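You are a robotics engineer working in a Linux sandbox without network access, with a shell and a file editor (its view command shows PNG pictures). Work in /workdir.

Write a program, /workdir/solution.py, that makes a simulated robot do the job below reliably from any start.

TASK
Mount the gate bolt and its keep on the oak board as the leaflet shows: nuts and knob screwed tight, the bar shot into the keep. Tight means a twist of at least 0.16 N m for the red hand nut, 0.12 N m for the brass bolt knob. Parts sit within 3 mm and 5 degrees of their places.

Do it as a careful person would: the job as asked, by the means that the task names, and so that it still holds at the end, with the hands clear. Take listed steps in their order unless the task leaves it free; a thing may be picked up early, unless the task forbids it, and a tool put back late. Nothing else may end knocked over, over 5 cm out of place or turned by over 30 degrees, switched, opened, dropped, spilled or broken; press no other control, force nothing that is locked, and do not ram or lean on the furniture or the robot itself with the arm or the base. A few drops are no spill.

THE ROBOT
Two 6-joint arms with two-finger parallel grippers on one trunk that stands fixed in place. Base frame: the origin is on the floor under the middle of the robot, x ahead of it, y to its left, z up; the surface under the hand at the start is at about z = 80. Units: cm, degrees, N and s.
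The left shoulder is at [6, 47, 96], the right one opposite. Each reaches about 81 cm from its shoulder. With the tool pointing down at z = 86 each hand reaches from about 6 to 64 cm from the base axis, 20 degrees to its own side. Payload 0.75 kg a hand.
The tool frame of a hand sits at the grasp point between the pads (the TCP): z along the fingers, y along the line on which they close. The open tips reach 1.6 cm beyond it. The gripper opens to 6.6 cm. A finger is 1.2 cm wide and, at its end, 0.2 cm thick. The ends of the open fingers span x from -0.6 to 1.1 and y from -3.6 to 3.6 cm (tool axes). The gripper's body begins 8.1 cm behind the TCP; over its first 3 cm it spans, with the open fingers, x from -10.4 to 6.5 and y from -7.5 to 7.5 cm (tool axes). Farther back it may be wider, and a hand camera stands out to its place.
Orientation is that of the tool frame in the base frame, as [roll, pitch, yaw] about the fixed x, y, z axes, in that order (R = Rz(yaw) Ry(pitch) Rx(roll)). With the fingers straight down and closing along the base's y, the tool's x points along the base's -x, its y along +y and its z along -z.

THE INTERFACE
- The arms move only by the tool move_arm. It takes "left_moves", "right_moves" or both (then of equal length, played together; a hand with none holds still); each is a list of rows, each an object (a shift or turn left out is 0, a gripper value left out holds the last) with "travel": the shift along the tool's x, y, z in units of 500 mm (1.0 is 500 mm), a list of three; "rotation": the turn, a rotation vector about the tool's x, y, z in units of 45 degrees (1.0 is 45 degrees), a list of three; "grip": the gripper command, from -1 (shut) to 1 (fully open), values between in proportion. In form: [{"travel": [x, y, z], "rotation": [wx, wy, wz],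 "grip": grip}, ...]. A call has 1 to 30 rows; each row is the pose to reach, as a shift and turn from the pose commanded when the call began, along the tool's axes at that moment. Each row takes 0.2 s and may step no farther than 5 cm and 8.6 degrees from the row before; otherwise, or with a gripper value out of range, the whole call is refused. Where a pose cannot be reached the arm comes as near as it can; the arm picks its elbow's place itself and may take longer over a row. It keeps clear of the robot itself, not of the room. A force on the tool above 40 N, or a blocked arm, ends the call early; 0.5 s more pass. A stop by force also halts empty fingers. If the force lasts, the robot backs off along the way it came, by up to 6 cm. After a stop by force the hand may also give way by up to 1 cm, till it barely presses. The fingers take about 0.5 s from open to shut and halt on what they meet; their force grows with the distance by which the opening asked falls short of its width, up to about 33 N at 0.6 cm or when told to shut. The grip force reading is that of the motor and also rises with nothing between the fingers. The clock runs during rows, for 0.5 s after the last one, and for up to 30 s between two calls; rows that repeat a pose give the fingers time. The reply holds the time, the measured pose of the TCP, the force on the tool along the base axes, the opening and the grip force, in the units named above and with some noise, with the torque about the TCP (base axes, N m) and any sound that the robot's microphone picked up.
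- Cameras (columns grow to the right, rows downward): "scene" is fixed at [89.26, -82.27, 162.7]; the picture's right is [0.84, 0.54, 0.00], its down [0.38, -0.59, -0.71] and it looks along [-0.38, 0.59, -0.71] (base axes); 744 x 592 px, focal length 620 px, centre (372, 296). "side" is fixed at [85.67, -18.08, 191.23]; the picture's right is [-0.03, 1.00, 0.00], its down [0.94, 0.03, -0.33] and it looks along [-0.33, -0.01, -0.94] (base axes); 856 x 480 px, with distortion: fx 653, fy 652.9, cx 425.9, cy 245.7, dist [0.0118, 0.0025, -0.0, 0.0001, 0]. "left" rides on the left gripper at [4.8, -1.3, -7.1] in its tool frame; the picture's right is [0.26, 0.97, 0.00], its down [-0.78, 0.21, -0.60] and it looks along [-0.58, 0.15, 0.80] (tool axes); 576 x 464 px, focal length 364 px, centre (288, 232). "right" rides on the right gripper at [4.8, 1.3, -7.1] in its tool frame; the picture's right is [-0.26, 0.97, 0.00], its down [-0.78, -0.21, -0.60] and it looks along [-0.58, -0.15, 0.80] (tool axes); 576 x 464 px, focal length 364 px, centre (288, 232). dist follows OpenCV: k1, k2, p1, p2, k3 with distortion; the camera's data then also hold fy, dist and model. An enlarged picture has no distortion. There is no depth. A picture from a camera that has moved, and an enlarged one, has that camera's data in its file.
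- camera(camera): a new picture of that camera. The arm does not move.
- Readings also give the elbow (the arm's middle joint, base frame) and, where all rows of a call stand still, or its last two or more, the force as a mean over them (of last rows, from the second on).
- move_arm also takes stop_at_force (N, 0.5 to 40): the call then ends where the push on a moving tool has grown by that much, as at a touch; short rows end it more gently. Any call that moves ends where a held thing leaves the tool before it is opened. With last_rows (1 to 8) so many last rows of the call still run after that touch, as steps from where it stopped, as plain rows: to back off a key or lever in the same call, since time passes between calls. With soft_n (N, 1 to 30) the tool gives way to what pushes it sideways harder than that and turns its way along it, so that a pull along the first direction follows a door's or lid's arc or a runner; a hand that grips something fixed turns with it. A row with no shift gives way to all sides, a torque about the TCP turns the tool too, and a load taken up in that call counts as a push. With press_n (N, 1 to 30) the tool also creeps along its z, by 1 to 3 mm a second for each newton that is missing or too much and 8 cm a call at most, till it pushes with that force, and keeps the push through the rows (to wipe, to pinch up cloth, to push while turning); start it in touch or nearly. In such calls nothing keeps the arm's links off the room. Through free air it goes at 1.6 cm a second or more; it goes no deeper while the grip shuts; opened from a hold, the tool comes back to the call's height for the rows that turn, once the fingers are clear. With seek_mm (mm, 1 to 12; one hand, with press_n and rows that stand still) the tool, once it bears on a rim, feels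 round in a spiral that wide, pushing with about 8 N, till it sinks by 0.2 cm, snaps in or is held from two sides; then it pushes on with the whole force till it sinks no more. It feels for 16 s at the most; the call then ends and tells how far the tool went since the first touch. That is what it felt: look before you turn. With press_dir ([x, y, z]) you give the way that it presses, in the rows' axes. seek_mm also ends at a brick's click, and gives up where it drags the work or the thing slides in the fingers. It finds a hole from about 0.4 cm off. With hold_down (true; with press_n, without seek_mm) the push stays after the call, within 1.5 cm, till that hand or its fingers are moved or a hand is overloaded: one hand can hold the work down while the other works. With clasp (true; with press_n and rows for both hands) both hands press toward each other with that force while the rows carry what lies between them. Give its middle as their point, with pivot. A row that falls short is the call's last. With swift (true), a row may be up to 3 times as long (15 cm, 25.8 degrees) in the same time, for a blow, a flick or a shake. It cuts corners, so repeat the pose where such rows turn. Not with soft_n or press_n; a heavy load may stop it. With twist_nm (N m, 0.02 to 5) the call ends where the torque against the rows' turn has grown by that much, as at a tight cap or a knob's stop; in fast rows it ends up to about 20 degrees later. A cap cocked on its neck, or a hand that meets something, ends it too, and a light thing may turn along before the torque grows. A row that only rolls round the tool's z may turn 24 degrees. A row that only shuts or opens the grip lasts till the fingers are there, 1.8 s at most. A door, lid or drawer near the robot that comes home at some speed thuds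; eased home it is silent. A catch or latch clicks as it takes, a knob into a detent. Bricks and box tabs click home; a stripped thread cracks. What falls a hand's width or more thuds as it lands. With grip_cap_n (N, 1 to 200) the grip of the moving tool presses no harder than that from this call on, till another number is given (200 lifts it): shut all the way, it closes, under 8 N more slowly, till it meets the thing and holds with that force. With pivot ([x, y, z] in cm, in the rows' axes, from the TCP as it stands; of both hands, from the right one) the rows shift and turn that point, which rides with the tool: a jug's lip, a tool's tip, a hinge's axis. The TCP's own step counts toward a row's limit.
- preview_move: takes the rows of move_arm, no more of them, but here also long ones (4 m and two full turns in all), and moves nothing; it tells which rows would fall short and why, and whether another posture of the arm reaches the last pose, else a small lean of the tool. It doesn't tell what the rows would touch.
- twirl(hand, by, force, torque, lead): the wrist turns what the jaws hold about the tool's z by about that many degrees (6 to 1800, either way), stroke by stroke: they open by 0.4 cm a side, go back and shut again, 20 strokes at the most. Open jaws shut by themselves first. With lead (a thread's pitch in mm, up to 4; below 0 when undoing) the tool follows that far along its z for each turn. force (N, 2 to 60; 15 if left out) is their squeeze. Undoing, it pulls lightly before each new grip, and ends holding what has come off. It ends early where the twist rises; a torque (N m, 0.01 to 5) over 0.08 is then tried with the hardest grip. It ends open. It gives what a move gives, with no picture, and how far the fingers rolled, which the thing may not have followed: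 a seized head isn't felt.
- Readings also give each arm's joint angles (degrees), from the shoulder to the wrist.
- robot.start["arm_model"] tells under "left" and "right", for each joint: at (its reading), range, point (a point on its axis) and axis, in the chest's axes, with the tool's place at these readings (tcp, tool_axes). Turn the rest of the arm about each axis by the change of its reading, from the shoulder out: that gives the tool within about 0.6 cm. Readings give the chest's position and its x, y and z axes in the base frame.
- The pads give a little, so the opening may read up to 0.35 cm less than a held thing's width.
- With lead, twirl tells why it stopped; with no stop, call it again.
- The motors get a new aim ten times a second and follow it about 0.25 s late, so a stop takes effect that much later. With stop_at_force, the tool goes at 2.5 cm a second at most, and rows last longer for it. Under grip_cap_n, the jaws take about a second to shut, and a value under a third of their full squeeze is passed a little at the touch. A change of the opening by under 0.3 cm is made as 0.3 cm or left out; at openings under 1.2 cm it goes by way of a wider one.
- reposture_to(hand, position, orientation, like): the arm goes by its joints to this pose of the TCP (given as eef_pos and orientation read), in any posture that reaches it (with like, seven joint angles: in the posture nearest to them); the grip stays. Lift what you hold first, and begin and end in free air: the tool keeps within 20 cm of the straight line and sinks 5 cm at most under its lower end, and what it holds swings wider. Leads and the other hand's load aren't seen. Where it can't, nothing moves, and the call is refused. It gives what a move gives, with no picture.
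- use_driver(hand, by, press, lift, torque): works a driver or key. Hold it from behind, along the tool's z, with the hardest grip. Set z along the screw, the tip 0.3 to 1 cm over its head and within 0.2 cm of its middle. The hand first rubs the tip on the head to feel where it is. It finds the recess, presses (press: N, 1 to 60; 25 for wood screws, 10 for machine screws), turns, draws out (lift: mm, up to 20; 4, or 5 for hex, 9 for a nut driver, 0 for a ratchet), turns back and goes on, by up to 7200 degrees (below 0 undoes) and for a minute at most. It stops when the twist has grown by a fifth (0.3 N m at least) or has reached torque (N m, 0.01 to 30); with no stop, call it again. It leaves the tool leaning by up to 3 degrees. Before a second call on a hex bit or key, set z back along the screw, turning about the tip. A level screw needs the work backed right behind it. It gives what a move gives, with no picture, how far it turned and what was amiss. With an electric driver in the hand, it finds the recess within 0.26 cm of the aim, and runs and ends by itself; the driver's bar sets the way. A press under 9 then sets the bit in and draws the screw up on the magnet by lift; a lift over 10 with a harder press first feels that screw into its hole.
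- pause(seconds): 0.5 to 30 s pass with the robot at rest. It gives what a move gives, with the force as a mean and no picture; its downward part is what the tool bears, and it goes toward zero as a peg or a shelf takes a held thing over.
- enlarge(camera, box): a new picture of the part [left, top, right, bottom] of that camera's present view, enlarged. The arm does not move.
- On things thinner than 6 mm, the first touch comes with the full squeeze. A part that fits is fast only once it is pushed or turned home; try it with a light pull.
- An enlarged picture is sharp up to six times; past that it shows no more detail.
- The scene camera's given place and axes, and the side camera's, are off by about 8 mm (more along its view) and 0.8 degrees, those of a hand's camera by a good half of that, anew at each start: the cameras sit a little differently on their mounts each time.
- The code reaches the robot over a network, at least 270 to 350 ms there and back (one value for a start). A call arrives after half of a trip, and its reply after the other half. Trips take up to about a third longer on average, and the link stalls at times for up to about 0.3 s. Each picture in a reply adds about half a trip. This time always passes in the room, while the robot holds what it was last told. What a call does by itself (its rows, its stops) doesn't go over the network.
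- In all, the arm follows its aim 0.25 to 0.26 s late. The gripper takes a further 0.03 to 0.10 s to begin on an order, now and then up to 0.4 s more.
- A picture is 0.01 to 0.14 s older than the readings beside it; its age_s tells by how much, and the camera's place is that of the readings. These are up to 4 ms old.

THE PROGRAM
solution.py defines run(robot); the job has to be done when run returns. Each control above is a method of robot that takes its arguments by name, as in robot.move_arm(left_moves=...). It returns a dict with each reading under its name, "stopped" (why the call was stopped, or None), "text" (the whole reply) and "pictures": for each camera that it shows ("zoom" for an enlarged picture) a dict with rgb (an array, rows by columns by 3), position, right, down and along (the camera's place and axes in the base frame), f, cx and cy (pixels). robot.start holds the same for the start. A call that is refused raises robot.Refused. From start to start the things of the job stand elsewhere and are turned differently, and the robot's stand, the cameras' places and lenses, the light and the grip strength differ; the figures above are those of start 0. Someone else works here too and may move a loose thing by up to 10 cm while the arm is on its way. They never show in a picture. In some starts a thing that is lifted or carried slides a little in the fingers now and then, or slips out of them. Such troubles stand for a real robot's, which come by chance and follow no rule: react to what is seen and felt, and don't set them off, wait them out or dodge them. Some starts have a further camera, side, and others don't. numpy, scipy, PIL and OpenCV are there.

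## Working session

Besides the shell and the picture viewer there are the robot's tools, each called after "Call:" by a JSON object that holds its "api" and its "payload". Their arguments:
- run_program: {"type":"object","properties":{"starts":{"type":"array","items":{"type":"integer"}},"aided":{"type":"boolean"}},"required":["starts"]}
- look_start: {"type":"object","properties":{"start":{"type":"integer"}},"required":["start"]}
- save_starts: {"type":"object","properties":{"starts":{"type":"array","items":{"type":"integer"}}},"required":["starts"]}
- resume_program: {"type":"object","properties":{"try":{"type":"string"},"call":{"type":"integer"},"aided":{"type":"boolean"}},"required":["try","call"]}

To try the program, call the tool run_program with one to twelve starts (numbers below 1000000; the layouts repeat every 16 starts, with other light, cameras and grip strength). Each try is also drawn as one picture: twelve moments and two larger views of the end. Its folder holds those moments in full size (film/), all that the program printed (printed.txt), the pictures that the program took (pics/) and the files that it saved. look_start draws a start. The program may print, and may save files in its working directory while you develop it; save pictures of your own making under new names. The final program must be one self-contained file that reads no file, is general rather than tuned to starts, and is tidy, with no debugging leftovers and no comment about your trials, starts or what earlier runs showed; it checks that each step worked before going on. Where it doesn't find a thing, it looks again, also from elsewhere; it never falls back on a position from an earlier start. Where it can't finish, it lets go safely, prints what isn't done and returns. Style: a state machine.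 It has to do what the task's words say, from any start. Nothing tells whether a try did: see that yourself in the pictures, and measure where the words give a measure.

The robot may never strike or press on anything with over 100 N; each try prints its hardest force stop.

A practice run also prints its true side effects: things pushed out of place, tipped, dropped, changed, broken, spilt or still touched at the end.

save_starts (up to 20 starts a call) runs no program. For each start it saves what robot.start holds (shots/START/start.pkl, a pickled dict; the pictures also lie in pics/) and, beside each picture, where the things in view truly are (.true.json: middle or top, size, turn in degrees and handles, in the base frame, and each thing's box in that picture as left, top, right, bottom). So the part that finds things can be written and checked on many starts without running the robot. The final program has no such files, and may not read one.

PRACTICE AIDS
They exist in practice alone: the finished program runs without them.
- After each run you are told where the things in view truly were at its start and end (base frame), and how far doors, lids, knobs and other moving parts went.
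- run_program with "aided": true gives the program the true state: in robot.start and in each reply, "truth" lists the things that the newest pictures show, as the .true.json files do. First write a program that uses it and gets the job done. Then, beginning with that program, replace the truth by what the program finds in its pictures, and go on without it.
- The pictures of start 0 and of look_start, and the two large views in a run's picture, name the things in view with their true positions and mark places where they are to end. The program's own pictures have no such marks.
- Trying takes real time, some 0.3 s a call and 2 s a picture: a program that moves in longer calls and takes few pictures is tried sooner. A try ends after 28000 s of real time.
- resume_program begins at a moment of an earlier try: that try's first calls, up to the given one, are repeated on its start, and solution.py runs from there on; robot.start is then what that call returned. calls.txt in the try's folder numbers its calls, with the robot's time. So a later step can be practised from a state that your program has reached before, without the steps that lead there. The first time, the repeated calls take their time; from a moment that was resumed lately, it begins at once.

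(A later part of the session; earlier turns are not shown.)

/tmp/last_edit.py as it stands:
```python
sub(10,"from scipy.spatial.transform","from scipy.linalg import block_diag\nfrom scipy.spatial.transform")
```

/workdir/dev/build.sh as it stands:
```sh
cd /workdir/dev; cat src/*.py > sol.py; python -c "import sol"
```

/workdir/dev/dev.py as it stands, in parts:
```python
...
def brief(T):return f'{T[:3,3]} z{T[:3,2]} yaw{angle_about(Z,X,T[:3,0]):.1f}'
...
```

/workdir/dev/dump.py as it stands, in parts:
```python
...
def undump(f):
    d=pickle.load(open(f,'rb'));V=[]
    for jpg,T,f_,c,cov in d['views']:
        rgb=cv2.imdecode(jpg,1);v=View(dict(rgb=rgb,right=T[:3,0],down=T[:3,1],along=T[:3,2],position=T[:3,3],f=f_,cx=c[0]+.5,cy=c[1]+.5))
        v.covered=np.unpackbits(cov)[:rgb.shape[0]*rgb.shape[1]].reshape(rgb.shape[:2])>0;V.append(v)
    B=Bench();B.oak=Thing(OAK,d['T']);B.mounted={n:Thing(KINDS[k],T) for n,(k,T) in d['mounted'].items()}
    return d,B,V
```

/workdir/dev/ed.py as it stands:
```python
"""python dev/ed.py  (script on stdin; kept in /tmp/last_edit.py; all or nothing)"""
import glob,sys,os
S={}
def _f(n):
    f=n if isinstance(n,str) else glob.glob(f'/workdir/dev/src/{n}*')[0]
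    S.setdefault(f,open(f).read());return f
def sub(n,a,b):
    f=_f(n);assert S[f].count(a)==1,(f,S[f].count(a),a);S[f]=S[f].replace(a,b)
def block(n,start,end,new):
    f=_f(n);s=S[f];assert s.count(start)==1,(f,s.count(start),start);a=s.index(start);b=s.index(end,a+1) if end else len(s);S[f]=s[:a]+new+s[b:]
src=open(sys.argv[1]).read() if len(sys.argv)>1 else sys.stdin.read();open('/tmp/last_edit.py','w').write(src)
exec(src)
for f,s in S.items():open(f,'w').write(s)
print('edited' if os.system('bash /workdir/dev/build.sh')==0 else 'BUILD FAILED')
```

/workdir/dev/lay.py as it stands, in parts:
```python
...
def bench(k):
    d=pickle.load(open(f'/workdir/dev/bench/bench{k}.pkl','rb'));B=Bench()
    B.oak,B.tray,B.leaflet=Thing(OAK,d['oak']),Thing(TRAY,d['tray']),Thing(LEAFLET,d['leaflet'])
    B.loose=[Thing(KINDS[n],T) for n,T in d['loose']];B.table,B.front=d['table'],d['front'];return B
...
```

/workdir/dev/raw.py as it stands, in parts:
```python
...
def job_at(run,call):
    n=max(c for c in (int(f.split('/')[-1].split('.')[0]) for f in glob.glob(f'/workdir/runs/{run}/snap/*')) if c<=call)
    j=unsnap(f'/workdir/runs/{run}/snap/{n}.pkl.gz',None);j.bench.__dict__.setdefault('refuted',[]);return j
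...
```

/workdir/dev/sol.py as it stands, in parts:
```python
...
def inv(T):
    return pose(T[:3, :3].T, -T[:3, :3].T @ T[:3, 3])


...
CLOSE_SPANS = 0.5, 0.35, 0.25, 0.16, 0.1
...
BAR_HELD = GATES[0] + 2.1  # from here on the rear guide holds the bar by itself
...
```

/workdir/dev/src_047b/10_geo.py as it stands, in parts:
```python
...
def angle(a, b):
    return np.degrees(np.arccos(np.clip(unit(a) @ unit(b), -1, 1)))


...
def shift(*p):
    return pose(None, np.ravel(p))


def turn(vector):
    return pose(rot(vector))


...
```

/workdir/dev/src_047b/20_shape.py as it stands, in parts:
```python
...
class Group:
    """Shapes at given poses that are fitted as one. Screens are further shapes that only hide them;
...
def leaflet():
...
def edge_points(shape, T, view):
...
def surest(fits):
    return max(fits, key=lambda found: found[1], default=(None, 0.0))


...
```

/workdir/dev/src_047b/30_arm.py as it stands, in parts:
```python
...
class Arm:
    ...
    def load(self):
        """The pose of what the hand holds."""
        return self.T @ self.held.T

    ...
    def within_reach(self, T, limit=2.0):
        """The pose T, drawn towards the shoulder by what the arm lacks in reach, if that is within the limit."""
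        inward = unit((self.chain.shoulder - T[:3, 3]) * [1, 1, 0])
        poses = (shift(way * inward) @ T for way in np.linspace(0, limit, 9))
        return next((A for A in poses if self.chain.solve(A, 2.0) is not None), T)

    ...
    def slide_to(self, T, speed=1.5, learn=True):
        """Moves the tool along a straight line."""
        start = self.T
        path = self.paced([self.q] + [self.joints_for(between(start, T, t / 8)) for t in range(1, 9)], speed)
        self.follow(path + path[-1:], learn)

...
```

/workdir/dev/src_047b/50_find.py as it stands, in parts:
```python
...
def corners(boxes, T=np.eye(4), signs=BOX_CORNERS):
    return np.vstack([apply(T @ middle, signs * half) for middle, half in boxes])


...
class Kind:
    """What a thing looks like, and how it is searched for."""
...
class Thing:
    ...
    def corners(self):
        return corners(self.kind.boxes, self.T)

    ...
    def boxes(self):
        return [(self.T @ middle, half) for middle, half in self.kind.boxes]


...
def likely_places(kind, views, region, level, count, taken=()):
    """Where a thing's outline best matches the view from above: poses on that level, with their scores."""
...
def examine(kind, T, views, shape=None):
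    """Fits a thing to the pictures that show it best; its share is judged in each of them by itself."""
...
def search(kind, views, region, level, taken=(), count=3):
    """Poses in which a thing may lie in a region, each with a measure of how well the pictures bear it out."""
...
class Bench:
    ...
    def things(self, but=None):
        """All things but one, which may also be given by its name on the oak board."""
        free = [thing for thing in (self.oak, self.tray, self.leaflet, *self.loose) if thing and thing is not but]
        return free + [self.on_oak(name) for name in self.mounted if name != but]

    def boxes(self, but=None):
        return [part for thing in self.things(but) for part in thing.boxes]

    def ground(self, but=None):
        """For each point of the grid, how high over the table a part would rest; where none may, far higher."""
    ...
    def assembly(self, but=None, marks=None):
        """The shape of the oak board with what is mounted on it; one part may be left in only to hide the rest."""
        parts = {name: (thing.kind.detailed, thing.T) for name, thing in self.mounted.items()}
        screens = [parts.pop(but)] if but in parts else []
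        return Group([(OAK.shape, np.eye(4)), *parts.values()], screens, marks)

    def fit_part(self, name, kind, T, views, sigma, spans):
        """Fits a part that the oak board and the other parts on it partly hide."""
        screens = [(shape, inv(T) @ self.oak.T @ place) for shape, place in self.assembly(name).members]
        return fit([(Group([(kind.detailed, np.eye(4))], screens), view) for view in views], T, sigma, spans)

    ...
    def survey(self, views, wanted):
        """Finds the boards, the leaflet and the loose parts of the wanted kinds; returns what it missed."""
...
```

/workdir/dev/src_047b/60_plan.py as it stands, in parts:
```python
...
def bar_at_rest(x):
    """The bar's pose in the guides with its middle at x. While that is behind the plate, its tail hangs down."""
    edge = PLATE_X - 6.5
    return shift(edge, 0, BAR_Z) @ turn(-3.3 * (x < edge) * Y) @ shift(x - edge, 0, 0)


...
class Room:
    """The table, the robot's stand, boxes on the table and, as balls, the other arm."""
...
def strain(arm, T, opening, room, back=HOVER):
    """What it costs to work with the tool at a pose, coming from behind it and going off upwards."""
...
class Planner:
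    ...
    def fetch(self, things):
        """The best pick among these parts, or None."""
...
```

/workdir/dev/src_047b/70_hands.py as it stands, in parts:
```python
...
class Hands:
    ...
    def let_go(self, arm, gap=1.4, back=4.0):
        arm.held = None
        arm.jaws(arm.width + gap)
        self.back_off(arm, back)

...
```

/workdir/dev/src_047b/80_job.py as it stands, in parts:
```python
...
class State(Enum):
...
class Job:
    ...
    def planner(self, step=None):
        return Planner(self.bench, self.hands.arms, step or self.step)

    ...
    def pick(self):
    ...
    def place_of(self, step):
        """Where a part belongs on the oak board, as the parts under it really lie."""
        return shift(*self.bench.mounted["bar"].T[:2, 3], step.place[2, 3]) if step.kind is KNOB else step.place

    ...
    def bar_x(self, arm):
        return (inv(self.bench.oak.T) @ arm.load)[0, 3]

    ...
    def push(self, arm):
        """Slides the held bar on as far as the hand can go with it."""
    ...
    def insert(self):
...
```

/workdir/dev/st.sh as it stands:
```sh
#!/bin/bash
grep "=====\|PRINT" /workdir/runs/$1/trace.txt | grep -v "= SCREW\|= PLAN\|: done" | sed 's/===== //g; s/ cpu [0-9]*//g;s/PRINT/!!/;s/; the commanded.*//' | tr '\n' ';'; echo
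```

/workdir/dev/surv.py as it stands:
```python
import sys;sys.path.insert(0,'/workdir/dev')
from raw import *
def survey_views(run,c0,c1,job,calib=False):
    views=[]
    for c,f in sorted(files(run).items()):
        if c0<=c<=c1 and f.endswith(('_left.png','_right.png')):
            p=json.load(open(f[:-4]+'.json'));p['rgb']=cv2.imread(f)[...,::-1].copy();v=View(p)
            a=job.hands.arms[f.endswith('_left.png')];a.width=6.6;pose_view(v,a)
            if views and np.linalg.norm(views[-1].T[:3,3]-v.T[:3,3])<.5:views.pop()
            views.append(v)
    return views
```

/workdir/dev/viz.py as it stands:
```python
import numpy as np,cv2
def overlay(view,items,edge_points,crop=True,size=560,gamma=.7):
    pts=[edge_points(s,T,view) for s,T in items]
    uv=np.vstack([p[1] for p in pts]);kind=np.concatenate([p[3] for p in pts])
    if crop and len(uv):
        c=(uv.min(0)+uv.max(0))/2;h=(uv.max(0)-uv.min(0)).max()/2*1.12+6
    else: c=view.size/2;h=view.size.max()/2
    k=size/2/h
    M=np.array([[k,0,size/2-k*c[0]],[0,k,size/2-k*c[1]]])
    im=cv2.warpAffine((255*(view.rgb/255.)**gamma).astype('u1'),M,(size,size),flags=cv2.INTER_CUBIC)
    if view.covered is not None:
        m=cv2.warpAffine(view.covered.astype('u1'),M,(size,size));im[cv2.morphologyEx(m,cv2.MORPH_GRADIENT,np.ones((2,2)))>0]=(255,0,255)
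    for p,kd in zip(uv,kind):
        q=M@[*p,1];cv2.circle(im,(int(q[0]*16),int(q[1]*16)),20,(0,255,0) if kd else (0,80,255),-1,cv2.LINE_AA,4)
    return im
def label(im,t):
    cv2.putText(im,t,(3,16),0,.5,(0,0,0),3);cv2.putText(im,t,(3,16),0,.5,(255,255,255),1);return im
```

```bash
cd /workdir; for d in runs/04[2-7]_*; do s=$(grep -h "left the tool\|not done\|no proper hold" $d/printed.txt | sed 's/the \(right\|left\) arm stopped in row [0-9]* ([a-z ]*): //; s/; the commanded.*//; s/the held thing left the tool/SLIP/' | tr '\n' ';'); echo "$(basename $d) $s"; done | cut -c1-260; sed -n 228,353p dev/src/20_shape.py
```

```text
042_start69 
042_start71 
042_start75 [59] bolt plate, relay: SLIP;[120] bolt plate, relay: SLIP;[981] knob, hand_over: SLIP;
042_start76 
042_start79 [1221] knob, screw: SLIP;
042_start81 
042_start82 [286] nut 1, screw: SLIP;
042_start84 [917] knob, hand_over: SLIP;
042_start88 [59] bolt plate, pick: SLIP;[787] bar, insert: SLIP;
042_start89 
043_start79 
044_start100 
044_start104 keep, seat: SLIP;keep, pick: SLIP;
044_start108 not done: nut 1, nut 2, nut 3, bar, knob;
044_start80 
044_start83 bolt plate, pick: SLIP;keep, seat: SLIP;not done: keep, nut 1, nut 2, nut 3, bar, knob;
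044_start86 not done: bar, knob;
044_start87 not done: bar, knob;
044_start90 
044_start93 bolt plate, seat: SLIP;
044_start94 
045_start108 
045_start83 
046_start108 
046_start76 [245] not done: bolt plate, keep, nut 1, nut 2, nut 3, bar, knob;
046_start81 
046_start84 
046_start86 
046_start87 
047_start102 
047_start103 [773] bar, hand_over: SLIP;[863] bar, hand_over: SLIP;
047_start76 
047_start85 [115] keep, seat: SLIP;[429] not done: keep, nut 1, nut 2, nut 3, bar, knob;
047_start91 [115] keep, seat: SLIP;
047_start92 
047_start95 
047_start96 [1224] not done: bar, knob;
047_start97 
047_start99 [127] bolt plate, pick: SLIP;
        s.edge((21 * side, -9.65, 0.2), (21 * side, 9.65, 0.2), Z, side * X)
    s.edge(foot - 21 * X, foot + 21 * X, front, -Z)
    s.edge(top - 21 * X, top + 21 * X, front, Y)
    return s


def candidates(view, uv, normal, kind, span):
    """Looks across each edge point for steps in colour: the best three, as offsets and strengths."""
    step = max(0.5, span / 12)
    s = np.arange(-span - 2 * step, span + 2.01 * step, step)
    along = normal[:, ::-1] * [1, -1]
    grid, side = uv[:, None] + s[:, None] * normal[:, None], along[:, None] * max(1.2, step)
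    strips = view.sample(np.hstack([grid - side, grid, grid + side]), max(0.7, 0.7 * step))
    strip = strips.reshape(len(uv), 3, len(s), 3).mean(1)
    change = strip[:, 2:] - strip[:, :-2]
    level = np.sqrt(strip[:, 1:-1].mean(2) + 25)
    plain = np.linalg.norm(change, axis=2) * 0.5
    strength = np.where(kind[:, None] == ANY, plain, -np.einsum("nsc,nc->ns", change, MIX[kind])) / level
    a, b, c = strength[:, :-2], strength[:, 1:-1], strength[:, 2:]
    peak = np.where((b > a) & (b >= c) & (b > 0), b, 0)
    offset = s[2:-2] + step * 0.5 * (a - c) / np.minimum(a - 2 * b + c, -1e-6)
    best = np.argsort(-peak, axis=1)[:, :3]
    peak, offset = np.take_along_axis(peak, best, 1), np.take_along_axis(offset, best, 1)
    return np.where(peak > 0, offset, 0), peak ** 2 / (peak ** 2 + 0.25) * (peak / (peak[:, :1] + 1e-6)) ** 0.5


def edge_points(shape, T, view):
    P, D, out, kind, weight = shape.seen(apply(inv(T), view.T[:3, 3]))
    W = apply(T, P)
    uv = view.project(W)
    tangent = view.project(W + 0.01 * D @ T[:3, :3].T) - uv
    normal = unit(tangent[:, ::-1] * [1, -1] + 1e-9)
    normal *= np.where((normal * (view.project(W + 0.01 * out @ T[:3, :3].T) - uv)).sum(1) < 0, -1, 1)[:, None]
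    depth = view.depth(W)
    weight = weight * np.clip(np.linalg.norm(tangent, axis=1) * depth / view.f / 0.007, 0, 1)
    ok = view.shows(W)
    return P[ok], uv[ok], normal[ok], kind[ok], weight[ok], depth[ok]


NUDGES = [nudged(np.eye(4), 1e-3 * e) for e in np.eye(6)]


def fit(sights, T, sigma, spans, prior=None, frame=np.eye(4)):
    """Moves the pose T until a shape's edges lie on the pictures' edges; sights pairs shapes with views.

    sigma (cm and degrees, at and along a frame in the shape) is how far it may stray from the prior pose,
    and spans are how far the edges are sought in each round. Returns the pose and the share of edges found.
    """
    prior = T if prior is None else prior
    R, p = frame[:3, :3], frame[:3, 3]
    A = np.block([[R.T, np.radians(np.cross(p, R.T))], [np.zeros((3, 3)), R.T]]) / np.asarray(sigma)[:, None]
    stiff, share = A.T @ A, 0.0
    for span in spans:
        parts = []
        for shape, view in sights:
            P, uv, normal, kind, weight, depth = edge_points(shape, T, view)
            if len(P) < 6:
                continue
            scale = view.f / np.median(depth)
            pixels = max(2.5, span * scale)
            offset, strength = candidates(view, uv, normal, kind, pixels)
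            J = np.stack([((view.project(apply(T @ step, P)) - uv) * normal).sum(1) * 1e3 for step in NUDGES], 1)
            noise = np.full(len(P), np.hypot(0.4, 0.012 * scale))
            parts.append((J, offset, strength, weight, np.full(len(P), pixels), noise))
        if not parts:
            return T, 0.0
        J, offset, strength, weight, pixels, noise = (np.concatenate(a) for a in zip(*parts))
        away = inv(T) @ prior
        x0, x = np.r_[away[:3, 3], rotvec(away[:3, :3])], np.zeros(6)
        for width in (0.7, 0.5, 0.4, 0.3, 0.22, 0.16, 0.16):
            tolerance = np.maximum(width * pixels, 1.3 * noise)
            miss = offset - (J @ x)[:, None]
            like = strength * np.exp(-0.5 * (miss / tolerance[:, None]) ** 2)
            total = like.sum(1) + 1e-9
            w = weight * total / (total + 0.15) / np.maximum(tolerance, noise) ** 2
            H = J.T @ (J * w[:, None]) + stiff
            x = x + np.linalg.solve(H, J.T @ (w * (like * miss).sum(1) / total) + stiff @ (x0 - x))
        T = nudged(T, x)
        near = strength * np.exp(-0.5 * ((offset - (J @ x)[:, None]) / (2.5 * noise[:, None])) ** 2)
        share = near.max(1) @ weight / weight.sum()
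    return T, share


def surest(fits):
    return max(fits, key=lambda found: found[1], default=(None, 0.0))


FINGER_TIP = 1.6
PAD = np.array([0.33, 0, FINGER_TIP])  # midway between the fingertips, in the tool's frame


def finger_corners(side, width, length):
    """The four corners of a finger's section at that distance from its tip, in the tool's frame."""
    x0, x1 = -0.163 - 0.367 * length, 0.83 + 0.189 * length
    y0, y1 = width / 2 + 0.1 * length, width / 2 + 0.147 + 0.455 * length
    return np.array([[x, side * y, FINGER_TIP - length] for x, y in ((x0, y0), (x1, y0), (x1, y1), (x0, y1))])


def fingers(width):
    s = Shape(0.12)
    for side in (-1, 1):
        tip, root = finger_corners(side, width, 0), finger_corners(side, width, 4.0)
        normals = unit(np.cross(np.roll(tip, -1, 0) - tip, tip - root)) * side
        for i in range(4):
            s.edge(tip[i], root[i], normals[i - 1], normals[i], BLACK, weight=0.4)
            s.edge(tip[i], tip[(i + 1) % 4], (0, 0, 1), normals[i], BLACK, weight=2.0)
    return s


@functools.cache
def hand_balls(opening, sign, lengths=(0.45, 1.1, 2, 3.2, 4.5, 6)):
    """The hand's bulk as balls (x, y, z, radius) in the tool's frame."""
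    balls = [[*p, 0] for side in (-1, 1) for length in lengths for p in finger_corners(side, opening, length)]
    for side in (-1, 1):
        balls += [[0, side * (opening / 2 + 2.2), -6.5, 2.2], [0, side * 2.8, -9.3, 2.7],
                  [-0.5, side * 5.7, -9.3, 2.2], [0.5, side * 5.7, -9.3, 2.2], [-8.3, side * 0.8, -10.4, 2.9]]
    return np.array(balls + [[-4.5, 0, -11.3, 2.9], [5.5, -1.3 * sign, -7.9, 1.6], [0, 0, -13, 3.7], [0, 0, -17, 3.5]])


def placed(T, balls):
    return np.c_[apply(T, balls[:, :3]), balls[:, 3]]


def apart(a, b):
    """How far each of the balls a is from the nearest of the balls b."""
    return (np.linalg.norm(a[:, None, :3] - b[:, :3], axis=2) - b[:, 3]).min(1) - a[:, 3]
```

```bash
cd /workdir; ls -t /tmp/*.py | head -20; grep -l "044_start83" /tmp/*.py dev/*.py; cat > /tmp/k85.py <<'E'
import sys,time;sys.path.insert(0,'/workdir/dev')
from surv import *
run='047_start85'
for c0,c1 in((119,161),(165,205),(209,249),(253,293)):
    job=job_at(run,c1);b=job.bench
    views=survey_views(run,c0,c1,job)
    region=(b.front-3,-50),(70,54)
    taken=[p for t in b.things() if t.kind.colour=='black' for p in t.boxes]
    beside=[box((0,-99,0),(b.front,99,1)),*b.oak.boxes,*b.leaflet.boxes]
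    for looks in(KEEP,KEEP_ON_EDGE):
        print(c1,[(np.round(T[:2,3],1).tolist(),int(np.degrees(np.arctan2(T[1,0],T[0,0]))),round(float(s),2)) for T,s in likely_places(looks,views,region,TABLE,5,taken+beside)])
    places=likely_places(KEEP,views,region,TABLE,4,taken+beside)
    t=time.time();res=[]
    for i,(place,score) in enumerate(places):
        for spin in ABOUT:
            for bb in(35,70,105,140,175):
                for a in(-25,0,25):
                    T=place@shift(0,0,1.8)@spin@turn(a*X)@turn(bb*Y)@shift(0,0,-.5)
                    T,s=examine(replace(KEEP,sigma=(1,1,1,15,15,15)),T,views)
                    res.append((s,i,bb,a,T))
    res.sort(key=lambda r:-r[0])
    print(time.time()-t)
    for s,i,bb,a,T in res[:6]:print('  ',round(s,2),i,bb,a,brief(T))
    print('  others',[(i,round(max(r[0] for r in res if r[1]==i),2)) for i in range(len(places))])
E
python /tmp/k85.py
```

```text
/tmp/crop.py
/tmp/t6.py
/tmp/last_edit.py
/tmp/t5.py
/tmp/t4.py
/tmp/t3.py
/tmp/t2.py
/tmp/t1.py
/tmp/b.py
/tmp/c.py
/tmp/a.py
/tmp/barreg.py
/tmp/barfind.py
/tmp/barfind2.py
/tmp/meet.py
/tmp/x.py
/tmp/s.py
/tmp/m2.py
/tmp/r.py
/tmp/m.py
/tmp/b.py
/tmp/t2.py
/tmp/t3.py
161 [([42.4, -18.2], 110, 0.93), ([40.4, -18.0], 90, 0.55), ([42.8, 14.8], 90, 0.47), ([44.4, -17.8], 100, 0.45), ([40.4, 14.8], 90, 0.41)]
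161 [([42.0, -18.2], 110, 0.83), ([44.0, -17.8], 119, 0.57), ([39.8, -17.8], -59, 0.55), ([24.4, 13.2], 180, 0.53), ([24.4, -15.0], 170, 0.53)]
9.927453756332397
   0.74 0 105 0 [ 42.07 -17.57  81.93] z[ 0.39 -0.81 -0.43] yaw86.3
   0.74 0 140 25 [ 42.06 -17.57  81.93] z[ 0.39 -0.81 -0.43] yaw86.5
   0.74 0 105 25 [ 42.07 -17.57  81.93] z[ 0.39 -0.81 -0.43] yaw86.2
   0.74 0 140 -25 [ 42.07 -17.57  81.93] z[ 0.39 -0.82 -0.43] yaw86.7
   0.73 0 105 -25 [ 42.25 -17.52  81.75] z[ 0.41 -0.79 -0.45] yaw86.7
   0.73 0 140 0 [ 42.25 -17.52  81.75] z[ 0.41 -0.79 -0.45] yaw86.9
  others [(0, np.float64(0.74)), (1, np.float64(0.44)), (2, np.float64(0.38)), (3, np.float64(0.43))]
205 [([42.3, -18.2], 110, 0.8), ([44.3, 48.8], 90, 0.54), ([40.3, -18.2], 90, 0.49), ([37.9, 50.2], 0, 0.47), ([45.7, 50.4], 0, 0.42)]
205 [([42.1, -18.2], 110, 0.75), ([24.1, 16.0], 180, 0.57), ([40.1, -19.2], 100, 0.53), ([24.1, 18.0], 180, 0.49), ([23.9, -17.6], 180, 0.48)]
7.761212348937988
   0.71 0 105 0 [ 42.09 -17.56  81.88] z[ 0.39 -0.79 -0.48] yaw90.6
   0.71 0 140 25 [ 42.09 -17.56  81.87] z[ 0.39 -0.78 -0.48] yaw90.3
   0.71 0 105 25 [ 42.09 -17.56  81.87] z[ 0.39 -0.79 -0.48] yaw90.4
   0.65 0 140 -25 [ 42.15 -17.6   81.76] z[ 0.35 -0.81 -0.47] yaw95.2
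   0.65 0 105 -25 [ 42.15 -17.6   81.75] z[ 0.35 -0.81 -0.47] yaw94.7
   0.64 0 140 0 [ 42.21 -17.65  81.59] z[ 0.4  -0.8  -0.44] yaw87.4
  others [(0, np.float64(0.71)), (1, np.float64(0.45)), (2, np.float64(0.48)), (3, np.float64(0.49))]
249 [([42.3, -18.2], 110, 0.93), ([40.3, -18.0], 90, 0.58), ([42.7, 14.8], 90, 0.48), ([44.3, -17.6], 100, 0.44), ([31.9, 14.8], 90, 0.41)]
249 [([41.9, -18.2], 110, 0.85), ([43.9, -17.8], 119, 0.57), ([39.9, -18.8], 100, 0.54), ([24.9, 14.0], -170, 0.5), ([62.1, 9.0], -59, 0.49)]
9.516988039016724
   0.7 0 105 25 [ 41.95 -17.51  81.98] z[ 0.38 -0.81 -0.45] yaw89.0
   0.7 0 105 -25 [ 41.95 -17.51  81.98] z[ 0.38 -0.81 -0.45] yaw89.4
   0.7 0 140 25 [ 41.95 -17.51  81.98] z[ 0.38 -0.81 -0.45] yaw89.0
   0.7 0 140 0 [ 41.95 -17.51  81.98] z[ 0.38 -0.81 -0.45] yaw89.2
   0.7 0 105 0 [ 41.95 -17.51  81.98] z[ 0.38 -0.81 -0.45] yaw89.0
   0.68 0 140 -25 [ 42.07 -17.55  81.77] z[ 0.37 -0.72 -0.59] yaw99.6
  others [(0, np.float64(0.7)), (1, np.float64(0.44)), (2, np.float64(0.34)), (3, np.float64(0.41))]
293 [([42.3, -18.2], 110, 0.89), ([40.3, -18.0], 90, 0.53), ([44.3, -18.0], 90, 0.44), ([42.5, 14.8], 90, 0.44), ([40.3, 14.8], 90, 0.38)]
293 [([41.9, -18.2], 110, 0.79), ([40.1, -19.2], 100, 0.54), ([23.9, -14.6], 180, 0.51), ([43.9, -17.8], 119, 0.5), ([23.9, 38.4], 180, 0.45)]
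9.789407968521118
   0.67 0 140 -25 [ 42.02 -17.6   81.82] z[ 0.39 -0.79 -0.47] yaw87.1
   0.67 0 105 -25 [ 42.01 -17.6   81.8 ] z[ 0.4  -0.79 -0.47] yaw86.4
   0.67 0 105 25 [ 42.01 -17.6   81.79] z[ 0.4  -0.79 -0.47] yaw85.9
   0.67 0 105 0 [ 42.02 -17.6   81.79] z[ 0.4  -0.79 -0.47] yaw86.1
   0.66 0 140 0 [ 42.02 -17.6   81.79] z[ 0.4  -0.79 -0.47] yaw86.2
   0.66 0 140 25 [ 42.03 -17.6   81.77] z[ 0.41 -0.78 -0.47] yaw85.6
  others [(0, np.float64(0.67)), (1, np.float64(0.45)), (2, np.float64(0.45)), (3, np.float64(0.37))]
```

```bash
cd /workdir; python dev/ed.py <<'E'
sub(50,'''BAR = Kind("bar",''','''TUMBLES = [shift(0, 0, 1.8) @ spin @ turn(roll * X) @ turn(pitch * Y) @ shift(0, 0, -0.5)
           for spin in ABOUT for pitch in range(0, 180, 35) for roll in range(-40, 41, 20)]
KEEP_TUMBLED = replace(KEEP, rests=KEEP.rests + TUMBLES, sigma=(1, 1, 1, 15, 15, 15), sure=0.57)
BAR = Kind("bar",''')
sub(50,'''        fallen = [KEEP_ON_EDGE] * (kind is KEEP)
        fallen += [replace(kind, rests=[shift(0, 0, GUIDE_TOP) @ FLIP], sure=0.7)] * (kind in (PLATE, KEEP))
        searches += [(looks, *where) for looks in fallen for _, *where in searches]
''','''        fallen = {KEEP: [KEEP_TUMBLED, KEEP_ON_EDGE], PLATE: [PLATE_OVERTURNED]}.get(kind, [])
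        searches += [(looks, *where) for looks in fallen for _, *where in searches]
''')
sub(50,'''KEEP = Kind("keep",''','''PLATE_OVERTURNED = replace(PLATE, rests=[shift(0, 0, GUIDE_TOP) @ FLIP], sure=0.7)
KEEP = Kind("keep",''')
sub(50,'''            for T, merit in search(looks, views, *where, {NUT: 2, BAR: 8}.get(kind, 4)):
                errors = [np.linalg.norm(T[:2, 3] - thing.T[:2, 3]) for thing in self.refuted if thing.kind is kind]
                found.append((T, merit - 0.15 * np.sum(np.less(errors, 2))))
            if surest(found)[1] > (1.05 if kind is KNOB else 0):
                break
''','''            found += [(T, merit - 0.15 * self.errors(kind, T))
                      for T, merit in search(looks, views, *where, {NUT: 2, BAR: 8}.get(kind, 4))]
            T, merit = surest(found)
            if merit > (1.05 if kind is KNOB else 0) and not self.errors(kind, T):
                break
''')
sub(50,'''    def find(self, kind, views, region, last_seen):''','''    def errors(self, kind, T):
        """How often such a part has seemed to lie there, and a close look then showed none."""
        return sum(np.linalg.norm(T[:2, 3] - thing.T[:2, 3]) < 2 for thing in self.refuted if thing.kind is kind)

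    def find(self, kind, views, region, last_seen):''')
sub(50,'''self.refuted = []  # parts as they seemed to lie where a close look then showed none''','''self.refuted = []''')
# seat: level first, wider window
sub(80,'''            arm.slide_to(bench.oak.T @ self.place_of(step) @ shift(0, 0, step.entry + 0.8) @ spin @ inv(arm.held.T))
''','''            T = bench.oak.T @ self.place_of(step) @ spin @ inv(arm.held.T)
            if step.thread and np.linalg.norm((T - arm.T)[:2, 3]) > 1.5:  # across above the nuts, then down
                arm.slide_to(arm.within_reach(shift(0, 0, 3.5) @ T))
            arm.slide_to(shift(0, 0, step.entry + 0.8) @ T)
''')
sub(70,'heights=(3, 5)):','heights=(3.5, 5)):')
sub(80,'if not -0.3 < deeper < 0.4 or','if not -0.45 < deeper < 0.4 or')
# pick: re-plan when the refined pose leaves no room
sub(80,'''        if np.linalg.norm(change[:3]) > 1.2 or np.linalg.norm(change[3:]) > 7:
            return State.PLAN
''','''        cramped = strain(arm, thing.T @ pick.T, pick.grip.opening, Room(self.bench.boxes(thing))) > pick.cost + 3
        if cramped or np.linalg.norm(change[:3]) > 1.2 or np.linalg.norm(change[3:]) > 7:
            return State.PLAN
''')
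sub(80,'''                self.push(arm)
                bar.T = bar_at_rest(self.bar_x(arm))
                hands.let_go(arm)
''','''                try:
                    self.push(arm)
                finally:
                    bar.T = bar_at_rest(self.bar_x(arm))
                hands.let_go(arm)
''')
E
cat > /tmp/kplan.py <<'E'
import sys,time;sys.path.insert(0,'/workdir/dev')
from surv import *
run='047_start85'
job=job_at(run,161);b=job.bench
views=survey_views(run,119,161,job)
t=time.time();print(b.survey(views,[KEEP]),time.time()-t,[(th.kind.name,brief(th.T)) for th in b.loose])
def show(p):
    return None if not p else (p.arm.side,p.grip.use,p.grip.width,round(float(p.cost),1),'lean',int(angle((p.thing.T@p.T)[:3,2],-Z)),None if p.spot is None else brief(p.spot))
t=time.time();print(show(job.planner().fetch(b.loose)),time.time()-t)
rng=np.random.default_rng(0)
for name,R in(('edge',turn(106*Y)),('down',turn(180*Y)),('lean',turn(41*X)@turn(180*Y)),('tilt',turn(15*X)@turn(130*Y)),('end',turn(90*X))):
    for xy in((42,-11),(33,-16),(49,-22),(31,-30)):
        T=turn(rng.uniform(0,360)*Z)@R;P=corners(KEEP.boxes,T);g=b.ground()[np.unravel_index(np.linalg.norm(b.grid[...,:2]-xy,axis=2).argmin(),b.grid.shape[:2])]
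        T=shift(*xy,80+(g if g<2 else 0)-P[:,2].min())@T;b.loose=[Thing(KEEP,T)]
        t=time.time();print(name,xy,g,show(job.planner().fetch(b.loose)),round(time.time()-t,1))
E
python /tmp/kplan.py
```

```text
edited
[] 36.38052487373352 [('keep', '[ 42.07 -17.57  81.93] z[ 0.39 -0.81 -0.43] yaw86.3')]
('right', 'give', 5.8, 24.8, 'lean', 37, '[36.44  9.04 82.4 ] z[0.98 0.22 0.  ] yaw-13.7') 8.413607358932495
edge (42, -11) 0.9 ('right', 'give', 2.0, 14.5, 'lean', 18, '[36.14 -0.91 82.4 ] z[-0.87 -0.49  0.  ] yaw-150.7') 7.3
edge (33, -16) 0.9 ('right', 'give', 2.0, 14.0, 'lean', 18, '[34.86 -1.13 82.4 ] z[-1.    0.05  0.  ] yaw177.1') 7.5
edge (49, -22) 0.0 ('right', 'give', 2.0, 15.4, 'lean', 25, '[33.61  5.61 82.4 ] z[ 0.7  -0.71  0.  ] yaw-45.2') 7.2
edge (31, -30) 0.0 ('right', 'give', 1.94, 17.4, 'lean', 21, '[35.89 -0.98 82.4 ] z[-0.99 -0.1   0.  ] yaw-174.1') 7.2
down (42, -11) 0.9 ('right', 'give', 3.0, 17.7, 'lean', 0, '[34.  -2.  82.9] z[-0. -0. -1.] yaw72.8') 5.3
down (33, -16) 0.9 ('right', 'give', 3.0, 17.8, 'lean', 0, '[34.  -2.  82.9] z[-0.  0. -1.] yaw68.6') 5.7
down (49, -22) 0.0 ('right', 'give', 3.0, 18.2, 'lean', 10, '[37.  -3.  82.9] z[-0. -0. -1.] yaw38.4') 5.8
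down (31, -30) 0.0 ('right', 'give', 3.0, 18.3, 'lean', 10, '[34.  -2.  82.9] z[ 0.  0. -1.] yaw-97.4') 5.5
lean (42, -11) 0.9 ('left', 'give', 3.0, 17.2, 'lean', 51, None) 5.5
lean (33, -16) 0.9 ('right', 'give', 3.0, 20.5, 'lean', 13, '[37.  -3.  82.9] z[-0.  0. -1.] yaw36.6') 5.4
lean (49, -22) 0.0 ('right', 'give', 3.0, 19.8, 'lean', 13, '[38.  -3.  82.9] z[-0.  0. -1.] yaw33.7') 5.5
lean (31, -30) 0.0 ('right', 'give', 3.0, 20.9, 'lean', 13, '[37.  -3.  82.9] z[-0.  0. -1.] yaw41.0') 5.4
tilt (42, -11) 0.9 ('left', 'give', 5.8, 18.4, 'lean', 42, None) 11.1
tilt (33, -16) 0.9 ('right', 'give', 1.94, 19.0, 'lean', 46, '[35.64 -1.18 82.4 ] z[-1.    0.04  0.  ] yaw154.9') 7.8
tilt (49, -22) 0.0 None 0.0
tilt (31, -30) 0.0 None 0.0
end (42, -11) 0.9 ('right', 'give', 2.0, 25.0, 'lean', 45, '[40.16 -5.26 83.8 ] z[-0.16 -0.99  0.  ] yaw-9.3') 2.0
end (33, -16) 0.9 ('right', 'give', 3.0, 25.5, 'lean', 45, '[37.11 -1.88 83.8 ] z[ 1.    0.09 -0.  ] yaw94.9') 2.2
end (49, -22) 0.0 ('right', 'give', 2.0, 25.2, 'lean', 45, '[39.38 -5.21 83.8 ] z[-0.21 -0.98 -0.  ] yaw-12.1') 1.9
end (31, -30) 0.0 ('right', 'give', 2.0, 26.1, 'lean', 45, '[34.68  8.43 83.8 ] z[-0.93 -0.38 -0.  ] yaw-67.8') 1.6
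```

```bash
cd /workdir; ls runs/047_start96/dump | tr '\n' ' '; grep -n "dump\|def runner" -A3 dev/dev.py | head -90
```

```text
1019.pkl 1023.pkl 1072.pkl 1121.pkl 1170.pkl 1219.pkl 131.pkl 149.pkl 165.pkl 187.pkl 196.pkl 211.pkl 284.pkl 320.pkl 377.pkl 401.pkl 410.pkl 462.pkl 517.pkl 538.pkl 548.pkl 589.pkl 621.pkl 664.pkl 704.pkl 736.pkl 754.pkl 766.pkl 782.pkl 79.pkl 808.pkl 901.pkl 917.pkl 921.pkl 96.pkl 970.pkl 39:    with gzip.open(f'snap/{G.n}.pkl.gz','wb',1) as f:P(f).dump(job)
40-def unsnap(path,robot):
41-    import gzip
42-    class U(pickle.Unpickler):
--
82:        os.makedirs('dump',exist_ok=True)
83:        pickle.dump(dict(T0=T0,T=h.bench.oak.T,points=points,but=but,state=G.job.state.name,step=G.job.step.name,mounted={n:(t.kind.name,t.T) for n,t in h.bench.mounted.items()},
84:            views=[(cv2.imencode('.jpg',x.rgb,[1,96])[1],x.T,x.f,x.c,np.packbits(x.covered)) for x in v]),open(f'dump/{G.n}.pkl','wb'))
85-    return v
86-Hands.sight_oak=sight_oak_
87-wrap(Hands,'choose_watcher',lambda a,k,r:show('scene',True)+f' {a[0].watcher} {sorted(round(float(f[1][1]),2) for f in G.fits)}',True)
--
123:def runner(resume=None,until=None,prepare=None,limit=3000):
124-    def run(robot):
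125-        G.f=open('trace.txt','w');G.fits=None;os.makedirs('snap',exist_ok=True);os.makedirs('ov',exist_ok=True);R=Rob(robot)
126-        if resume:G.n=resume[1];job=unsnap(f'/workdir/runs/{resume[0]}/snap/{resume[1]}.pkl.gz',R)
```

```bash
cd /workdir; sed -n 123,160p dev/dev.py; grep -ln "dump/" dev/*.py; sed -n 1,25p dev/dump.py; sed -n 111,153p dev/src/10_geo.py
```

```text
def runner(resume=None,until=None,prepare=None,limit=3000):
    def run(robot):
        G.f=open('trace.txt','w');G.fits=None;os.makedirs('snap',exist_ok=True);os.makedirs('ov',exist_ok=True);R=Rob(robot)
        if resume:G.n=resume[1];job=unsnap(f'/workdir/runs/{resume[0]}/snap/{resume[1]}.pkl.gz',R)
        else:job=Job(R)
        G.job=job;job.bench.__dict__.setdefault('refuted',[]);job.__dict__.setdefault('doubted',None)
        for a in job.hands.arms:
            if resume:a.astray=True
        if prepare:prepare(job,R)
        P=print
        def pr(*a):
            log('PRINT',*a)
            if not str(a[0]).endswith(': done'):P(f'[{G.n}]',*a)
        sol.print=pr
        try:
            while job.state is not State.DONE and G.clock<limit:
                if until and until(job):break
                log('=====',job.state.name,job.step.name,f'cpu {time.process_time():.0f}')
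                if G.n and job.state not in(State.SCREW,):snap(job)
                job.advance()
        except Exception:log(traceback.format_exc());P(traceback.format_exc()[-700:])
        import resource
        P(f'end {G.clock:.0f}s todo {len(job.todo)} cpu {time.process_time():.0f} rss {resource.getrusage(0).ru_maxrss//1024}')
    return run
dev/dev.py
dev/keeprel.py
dev/placetest.py
import sys,pickle,glob;sys.path.insert(0,'/workdir/dev')
from sol import *
from viz import overlay,label
np.set_printoptions(precision=2,suppress=True,linewidth=200)
KINDS={k.name:k for k in (PLATE,KEEP,NUT,BAR,KNOB)}
def undump(f):
    d=pickle.load(open(f,'rb'));V=[]
    for jpg,T,f_,c,cov in d['views']:
        rgb=cv2.imdecode(jpg,1);v=View(dict(rgb=rgb,right=T[:3,0],down=T[:3,1],along=T[:3,2],position=T[:3,3],f=f_,cx=c[0]+.5,cy=c[1]+.5))
        v.covered=np.unpackbits(cov)[:rgb.shape[0]*rgb.shape[1]].reshape(rgb.shape[:2])>0;V.append(v)
    B=Bench();B.oak=Thing(OAK,d['T']);B.mounted={n:Thing(KINDS[k],T) for n,(k,T) in d['mounted'].items()}
    return d,B,V
class View:
    """A picture and the pose of the camera that took it."""

    def __init__(self, picture):
        self.rgb = picture["rgb"]
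        self.given = pose(squared_up([picture[k] for k in ("right", "down", "along")]), picture["position"])
        self.T = self.given
        self.f, self.c = picture["f"], np.array([picture["cx"], picture["cy"]]) - 0.5
        self.size = np.array(self.rgb.shape[1::-1])
        self.covered = np.zeros(self.rgb.shape[:2], bool)
        self.colours = {}

    def sample(self, uv, blur=0.7):
        """The picture's colours at a grid of points, blurred by that many pixels."""
        low = np.clip(uv.min((0, 1)) - 3 * blur - 2, 0, self.size - 2).astype(int)
        high = np.clip(uv.max((0, 1)) + 3 * blur + 3, low + 2, self.size).astype(int)
        patch = cv2.GaussianBlur(self.rgb[low[1]:high[1], low[0]:high[0]].astype("f4"), (0, 0), blur)
        return cv2.remap(patch, (uv - low).astype("f4"), None, cv2.INTER_LINEAR, borderMode=cv2.BORDER_REPLICATE)

    def depth(self, P):
        return (np.asarray(P, float) - self.T[:3, 3]) @ self.T[:3, 2]

    def project(self, P):
        Q = (np.asarray(P, float) - self.T[:3, 3]) @ self.T[:3, :3]
        return Q[..., :2] / np.maximum(Q[..., 2:], 1e-3) * self.f + self.c

    def shows(self, P):
        uv = self.project(P)
        ij = np.clip(np.round(uv), 0, self.size - 1).astype(int)
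        within = (self.depth(P) > 2) & (uv > 2).all(-1) & (uv < self.size - 3).all(-1)
        return within & ~self.covered[ij[..., 1], ij[..., 0]]

    def cover(self, P, margin=0):
        """Marks the hull of these points as hiding what lies behind it."""
        P = np.asarray(P, float)
        uv = self.project(P[self.depth(P) > 0.5])
        if len(uv) > 2:
            mask = np.zeros(self.covered.shape, "u1")
            hull = cv2.convexHull(np.clip(uv, -20000, 20000).astype("i4"))
            cv2.fillConvexPoly(mask, hull, 1)
            if margin >= 1:
                cv2.polylines(mask, [hull], True, 1, int(2 * margin))
            self.covered |= mask > 0
```

```bash
cd /workdir; cat > /tmp/scan.py <<'E'
import sys,time;sys.path.insert(0,'/workdir/dev')
from dump import *
fs=[f'/workdir/runs/047_start96/dump/{c}.pkl' for c in(808,921,970,1019,1023,1072,1121,1170,1219)]
for f in sorted(glob.glob('/workdir/runs/047_start*/dump/*.pkl')):
    if '96' not in f.split('/')[3] and pickle.load(open(f,'rb'))['state']=='SHOOT':fs.append(f)
for f in fs[:30]:
    d,B,V=undump(f)
    if 'bar' not in B.mounted:continue
    bar=B.mounted['bar'];x0=bar.T[0,3];t=time.time()
    res=[]
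    for x in [x0]+list(np.arange(BAR_HELD,2.1,1.0)):
        T,s=B.fit_part('bar',BAR,B.oak.T@bar_at_rest(x),V,(.5,.1,.1,.1,1,1),(0.8,)+CLOSE_SPANS)
        screens=[(shape,inv(T)@B.oak.T@place) for shape,place in B.assembly('bar').members]
        n=sum(edge_points(Group([(BAR.detailed,np.eye(4))],screens),T,v)[4].sum() for v in V)
        res.append((round(float((inv(B.oak.T)@T)[0,3]),2),round(float(s),2),int(n)))
    print(f.split('runs/')[1],d['state'],round(x0,2),res[0],'| by share',sorted(res[1:],key=lambda r:-r[1])[:3],'| by mass',sorted(res[1:],key=lambda r:-(r[1]-.45)*r[2])[:1],round(time.time()-t,1))
E
python /tmp/scan.py
```

```text
047_start96/dump/808.pkl SHOOT -7.55 (-7.79, 0.8, 239) | by share [(-7.79, 0.82, 239), (-7.8, 0.78, 237), (-6.64, 0.74, 203)] | by mass [(-7.79, 0.82, 239)] 1.6
047_start96/dump/921.pkl SHOOT -7.8 (-7.98, 0.34, 265) | by share [(1.6, 0.84, 22), (-2.19, 0.69, 154), (-2.22, 0.66, 160)] | by mass [(-2.19, 0.69, 154)] 1.4
047_start96/dump/970.pkl REVIEW -7.8 (-8.0, 0.47, 306) | by share [(-2.22, 0.84, 238), (-2.22, 0.8, 238), (-4.08, 0.65, 267)] | by mass [(-2.22, 0.84, 238)] 1.5
047_start96/dump/1019.pkl REVIEW -7.8 (-7.59, 0.57, 325) | by share [(-2.41, 0.81, 319), (-2.23, 0.75, 254), (-3.5, 0.64, 351)] | by mass [(-2.41, 0.81, 319)] 1.5
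047_start96/dump/1023.pkl SHOOT -7.88 (-8.37, 0.33, 259) | by share [(2.29, 0.79, 24), (-1.38, 0.64, 121), (-2.4, 0.63, 160)] | by mass [(-2.4, 0.63, 160)] 1.5
047_start96/dump/1072.pkl REVIEW -7.88 (-7.75, 0.41, 264) | by share [(-2.17, 0.74, 229), (-2.17, 0.68, 228), (1.81, 0.6, 153)] | by mass [(-2.17, 0.74, 229)] 1.5
047_start96/dump/1121.pkl REVIEW -7.88 (-8.38, 0.44, 326) | by share [(-2.22, 0.82, 239), (-2.22, 0.79, 239), (-4.01, 0.65, 268)] | by mass [(-2.22, 0.82, 239)] 1.5
047_start96/dump/1170.pkl REVIEW -7.88 (-7.48, 0.46, 292) | by share [(-2.23, 0.78, 314), (-1.77, 0.73, 240), (2.69, 0.67, 178)] | by mass [(-2.23, 0.78, 314)] 1.4
047_start96/dump/1219.pkl REVIEW -7.88 (-7.74, 0.38, 271) | by share [(-2.17, 0.73, 232), (-2.16, 0.66, 231), (1.82, 0.58, 157)] | by mass [(-2.17, 0.73, 232)] 1.4
047_start102/dump/664.pkl SHOOT -7.39 (-7.51, 0.84, 192) | by share [(1.6, 0.93, 40), (-7.51, 0.84, 192), (-6.31, 0.77, 171)] | by mass [(-7.51, 0.84, 192)] 1.4
047_start102/dump/687.pkl SHOOT -3.32 (-3.25, 0.84, 236) | by share [(-3.25, 0.82, 236), (-3.25, 0.8, 235), (2.16, 0.76, 81)] | by mass [(-3.25, 0.82, 236)] 1.4
047_start102/dump/691.pkl SHOOT -3.25 (-3.28, 0.91, 241) | by share [(1.6, 0.98, 104), (-3.28, 0.89, 241), (-3.28, 0.86, 241)] | by mass [(-3.28, 0.89, 241)] 1.4
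047_start102/dump/700.pkl SHOOT -1.26 (-0.98, 0.8, 206) | by share [(-0.98, 0.79, 208), (2.27, 0.79, 92), (-0.98, 0.78, 208)] | by mass [(-0.98, 0.79, 208)] 1.5
047_start102/dump/704.pkl SHOOT -1.11 (-1.14, 0.85, 259) | by share [(1.99, 0.83, 161), (-1.14, 0.82, 258), (-1.15, 0.8, 260)] | by mass [(-1.14, 0.82, 258)] 1.5
047_start102/dump/715.pkl SHOOT -0.32 (-0.39, 0.78, 252) | by share [(-0.4, 0.77, 252), (0.26, 0.75, 183), (2.24, 0.73, 131)] | by mass [(-0.4, 0.77, 252)] 1.4
047_start103/dump/1000.pkl SHOOT -1.45 (-1.43, 0.63, 273) | by share [(2.47, 0.7, 119), (-1.43, 0.62, 270), (-0.7, 0.61, 185)] | by mass [(-1.43, 0.62, 270)] 1.4
047_start103/dump/1026.pkl SHOOT -1.28 (-1.66, 0.74, 246) | by share [(-1.66, 0.74, 246), (1.47, 0.71, 179), (-1.26, 0.68, 242)] | by mass [(-1.66, 0.74, 246)] 1.4
047_start103/dump/1038.pkl SHOOT -0.05 (-0.29, 0.76, 257) | by share [(-0.3, 0.73, 257), (0.45, 0.69, 183), (2.1, 0.62, 168)] | by mass [(-0.3, 0.73, 257)] 1.4
047_start103/dump/971.pkl SHOOT -7.23 (-7.32, 0.69, 233) | by share [(-7.19, 0.69, 242), (-6.8, 0.69, 231), (2.03, 0.64, 90)] | by mass [(-7.19, 0.69, 242)] 1.5
047_start76/dump/816.pkl SHOOT -7.42 (-7.64, 0.75, 224) | by share [(-7.64, 0.75, 224), (-7.81, 0.7, 248), (-5.9, 0.7, 199)] | by mass [(-7.64, 0.75, 224)] 1.5
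047_start76/dump/846.pkl SHOOT -1.15 (-1.29, 0.67, 246) | by share [(-1.29, 0.68, 246), (-1.3, 0.66, 246), (1.94, 0.65, 144)] | by mass [(-1.29, 0.68, 246)] 1.2
047_start76/dump/850.pkl SHOOT -0.94 (-1.32, 0.78, 218) | by share [(-1.32, 0.79, 218), (-1.35, 0.76, 219), (-0.57, 0.71, 179)] | by mass [(-1.32, 0.79, 218)] 1.3
047_start76/dump/861.pkl SHOOT -0.1 (-0.56, 0.72, 219) | by share [(-0.57, 0.72, 218), (0.27, 0.64, 184), (2.01, 0.64, 143)] | by mass [(-0.57, 0.72, 218)] 1.4
047_start91/dump/724.pkl SHOOT -8.48 (-8.49, 0.79, 274) | by share [(-8.49, 0.79, 274), (1.86, 0.78, 38), (-7.94, 0.76, 259)] | by mass [(-8.49, 0.79, 274)] 1.3
047_start91/dump/746.pkl SHOOT -3.38 (-3.36, 0.7, 255) | by share [(-2.94, 0.72, 198), (-3.36, 0.7, 255), (2.44, 0.68, 91)] | by mass [(-3.36, 0.7, 255)] 1.4
047_start91/dump/750.pkl SHOOT -3.36 (-3.51, 0.83, 262) | by share [(-3.51, 0.82, 262), (1.89, 0.75, 146), (-2.95, 0.71, 214)] | by mass [(-3.51, 0.82, 262)] 1.5
047_start91/dump/758.pkl SHOOT -1.45 (-1.62, 0.8, 261) | by share [(-1.62, 0.81, 262), (-1.62, 0.74, 259), (-1.13, 0.71, 209)] | by mass [(-1.62, 0.81, 262)] 1.5
047_start91/dump/762.pkl SHOOT -1.52 (-1.64, 0.78, 261) | by share [(-1.64, 0.78, 262), (-1.63, 0.71, 261), (-1.05, 0.7, 208)] | by mass [(-1.64, 0.78, 262)] 1.5
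047_start91/dump/773.pkl SHOOT -0.37 (-0.62, 0.82, 252) | by share [(-0.62, 0.82, 252), (2.33, 0.74, 181), (-0.63, 0.73, 252)] | by mass [(-0.62, 0.82, 252)] 1.4
047_start92/dump/752.pkl SHOOT -7.88 (-8.0, 0.75, 236) | by share [(-7.99, 0.78, 237), (-6.91, 0.69, 204), (-8.6, 0.66, 271)] | by mass [(-7.99, 0.78, 237)] 1.5
```

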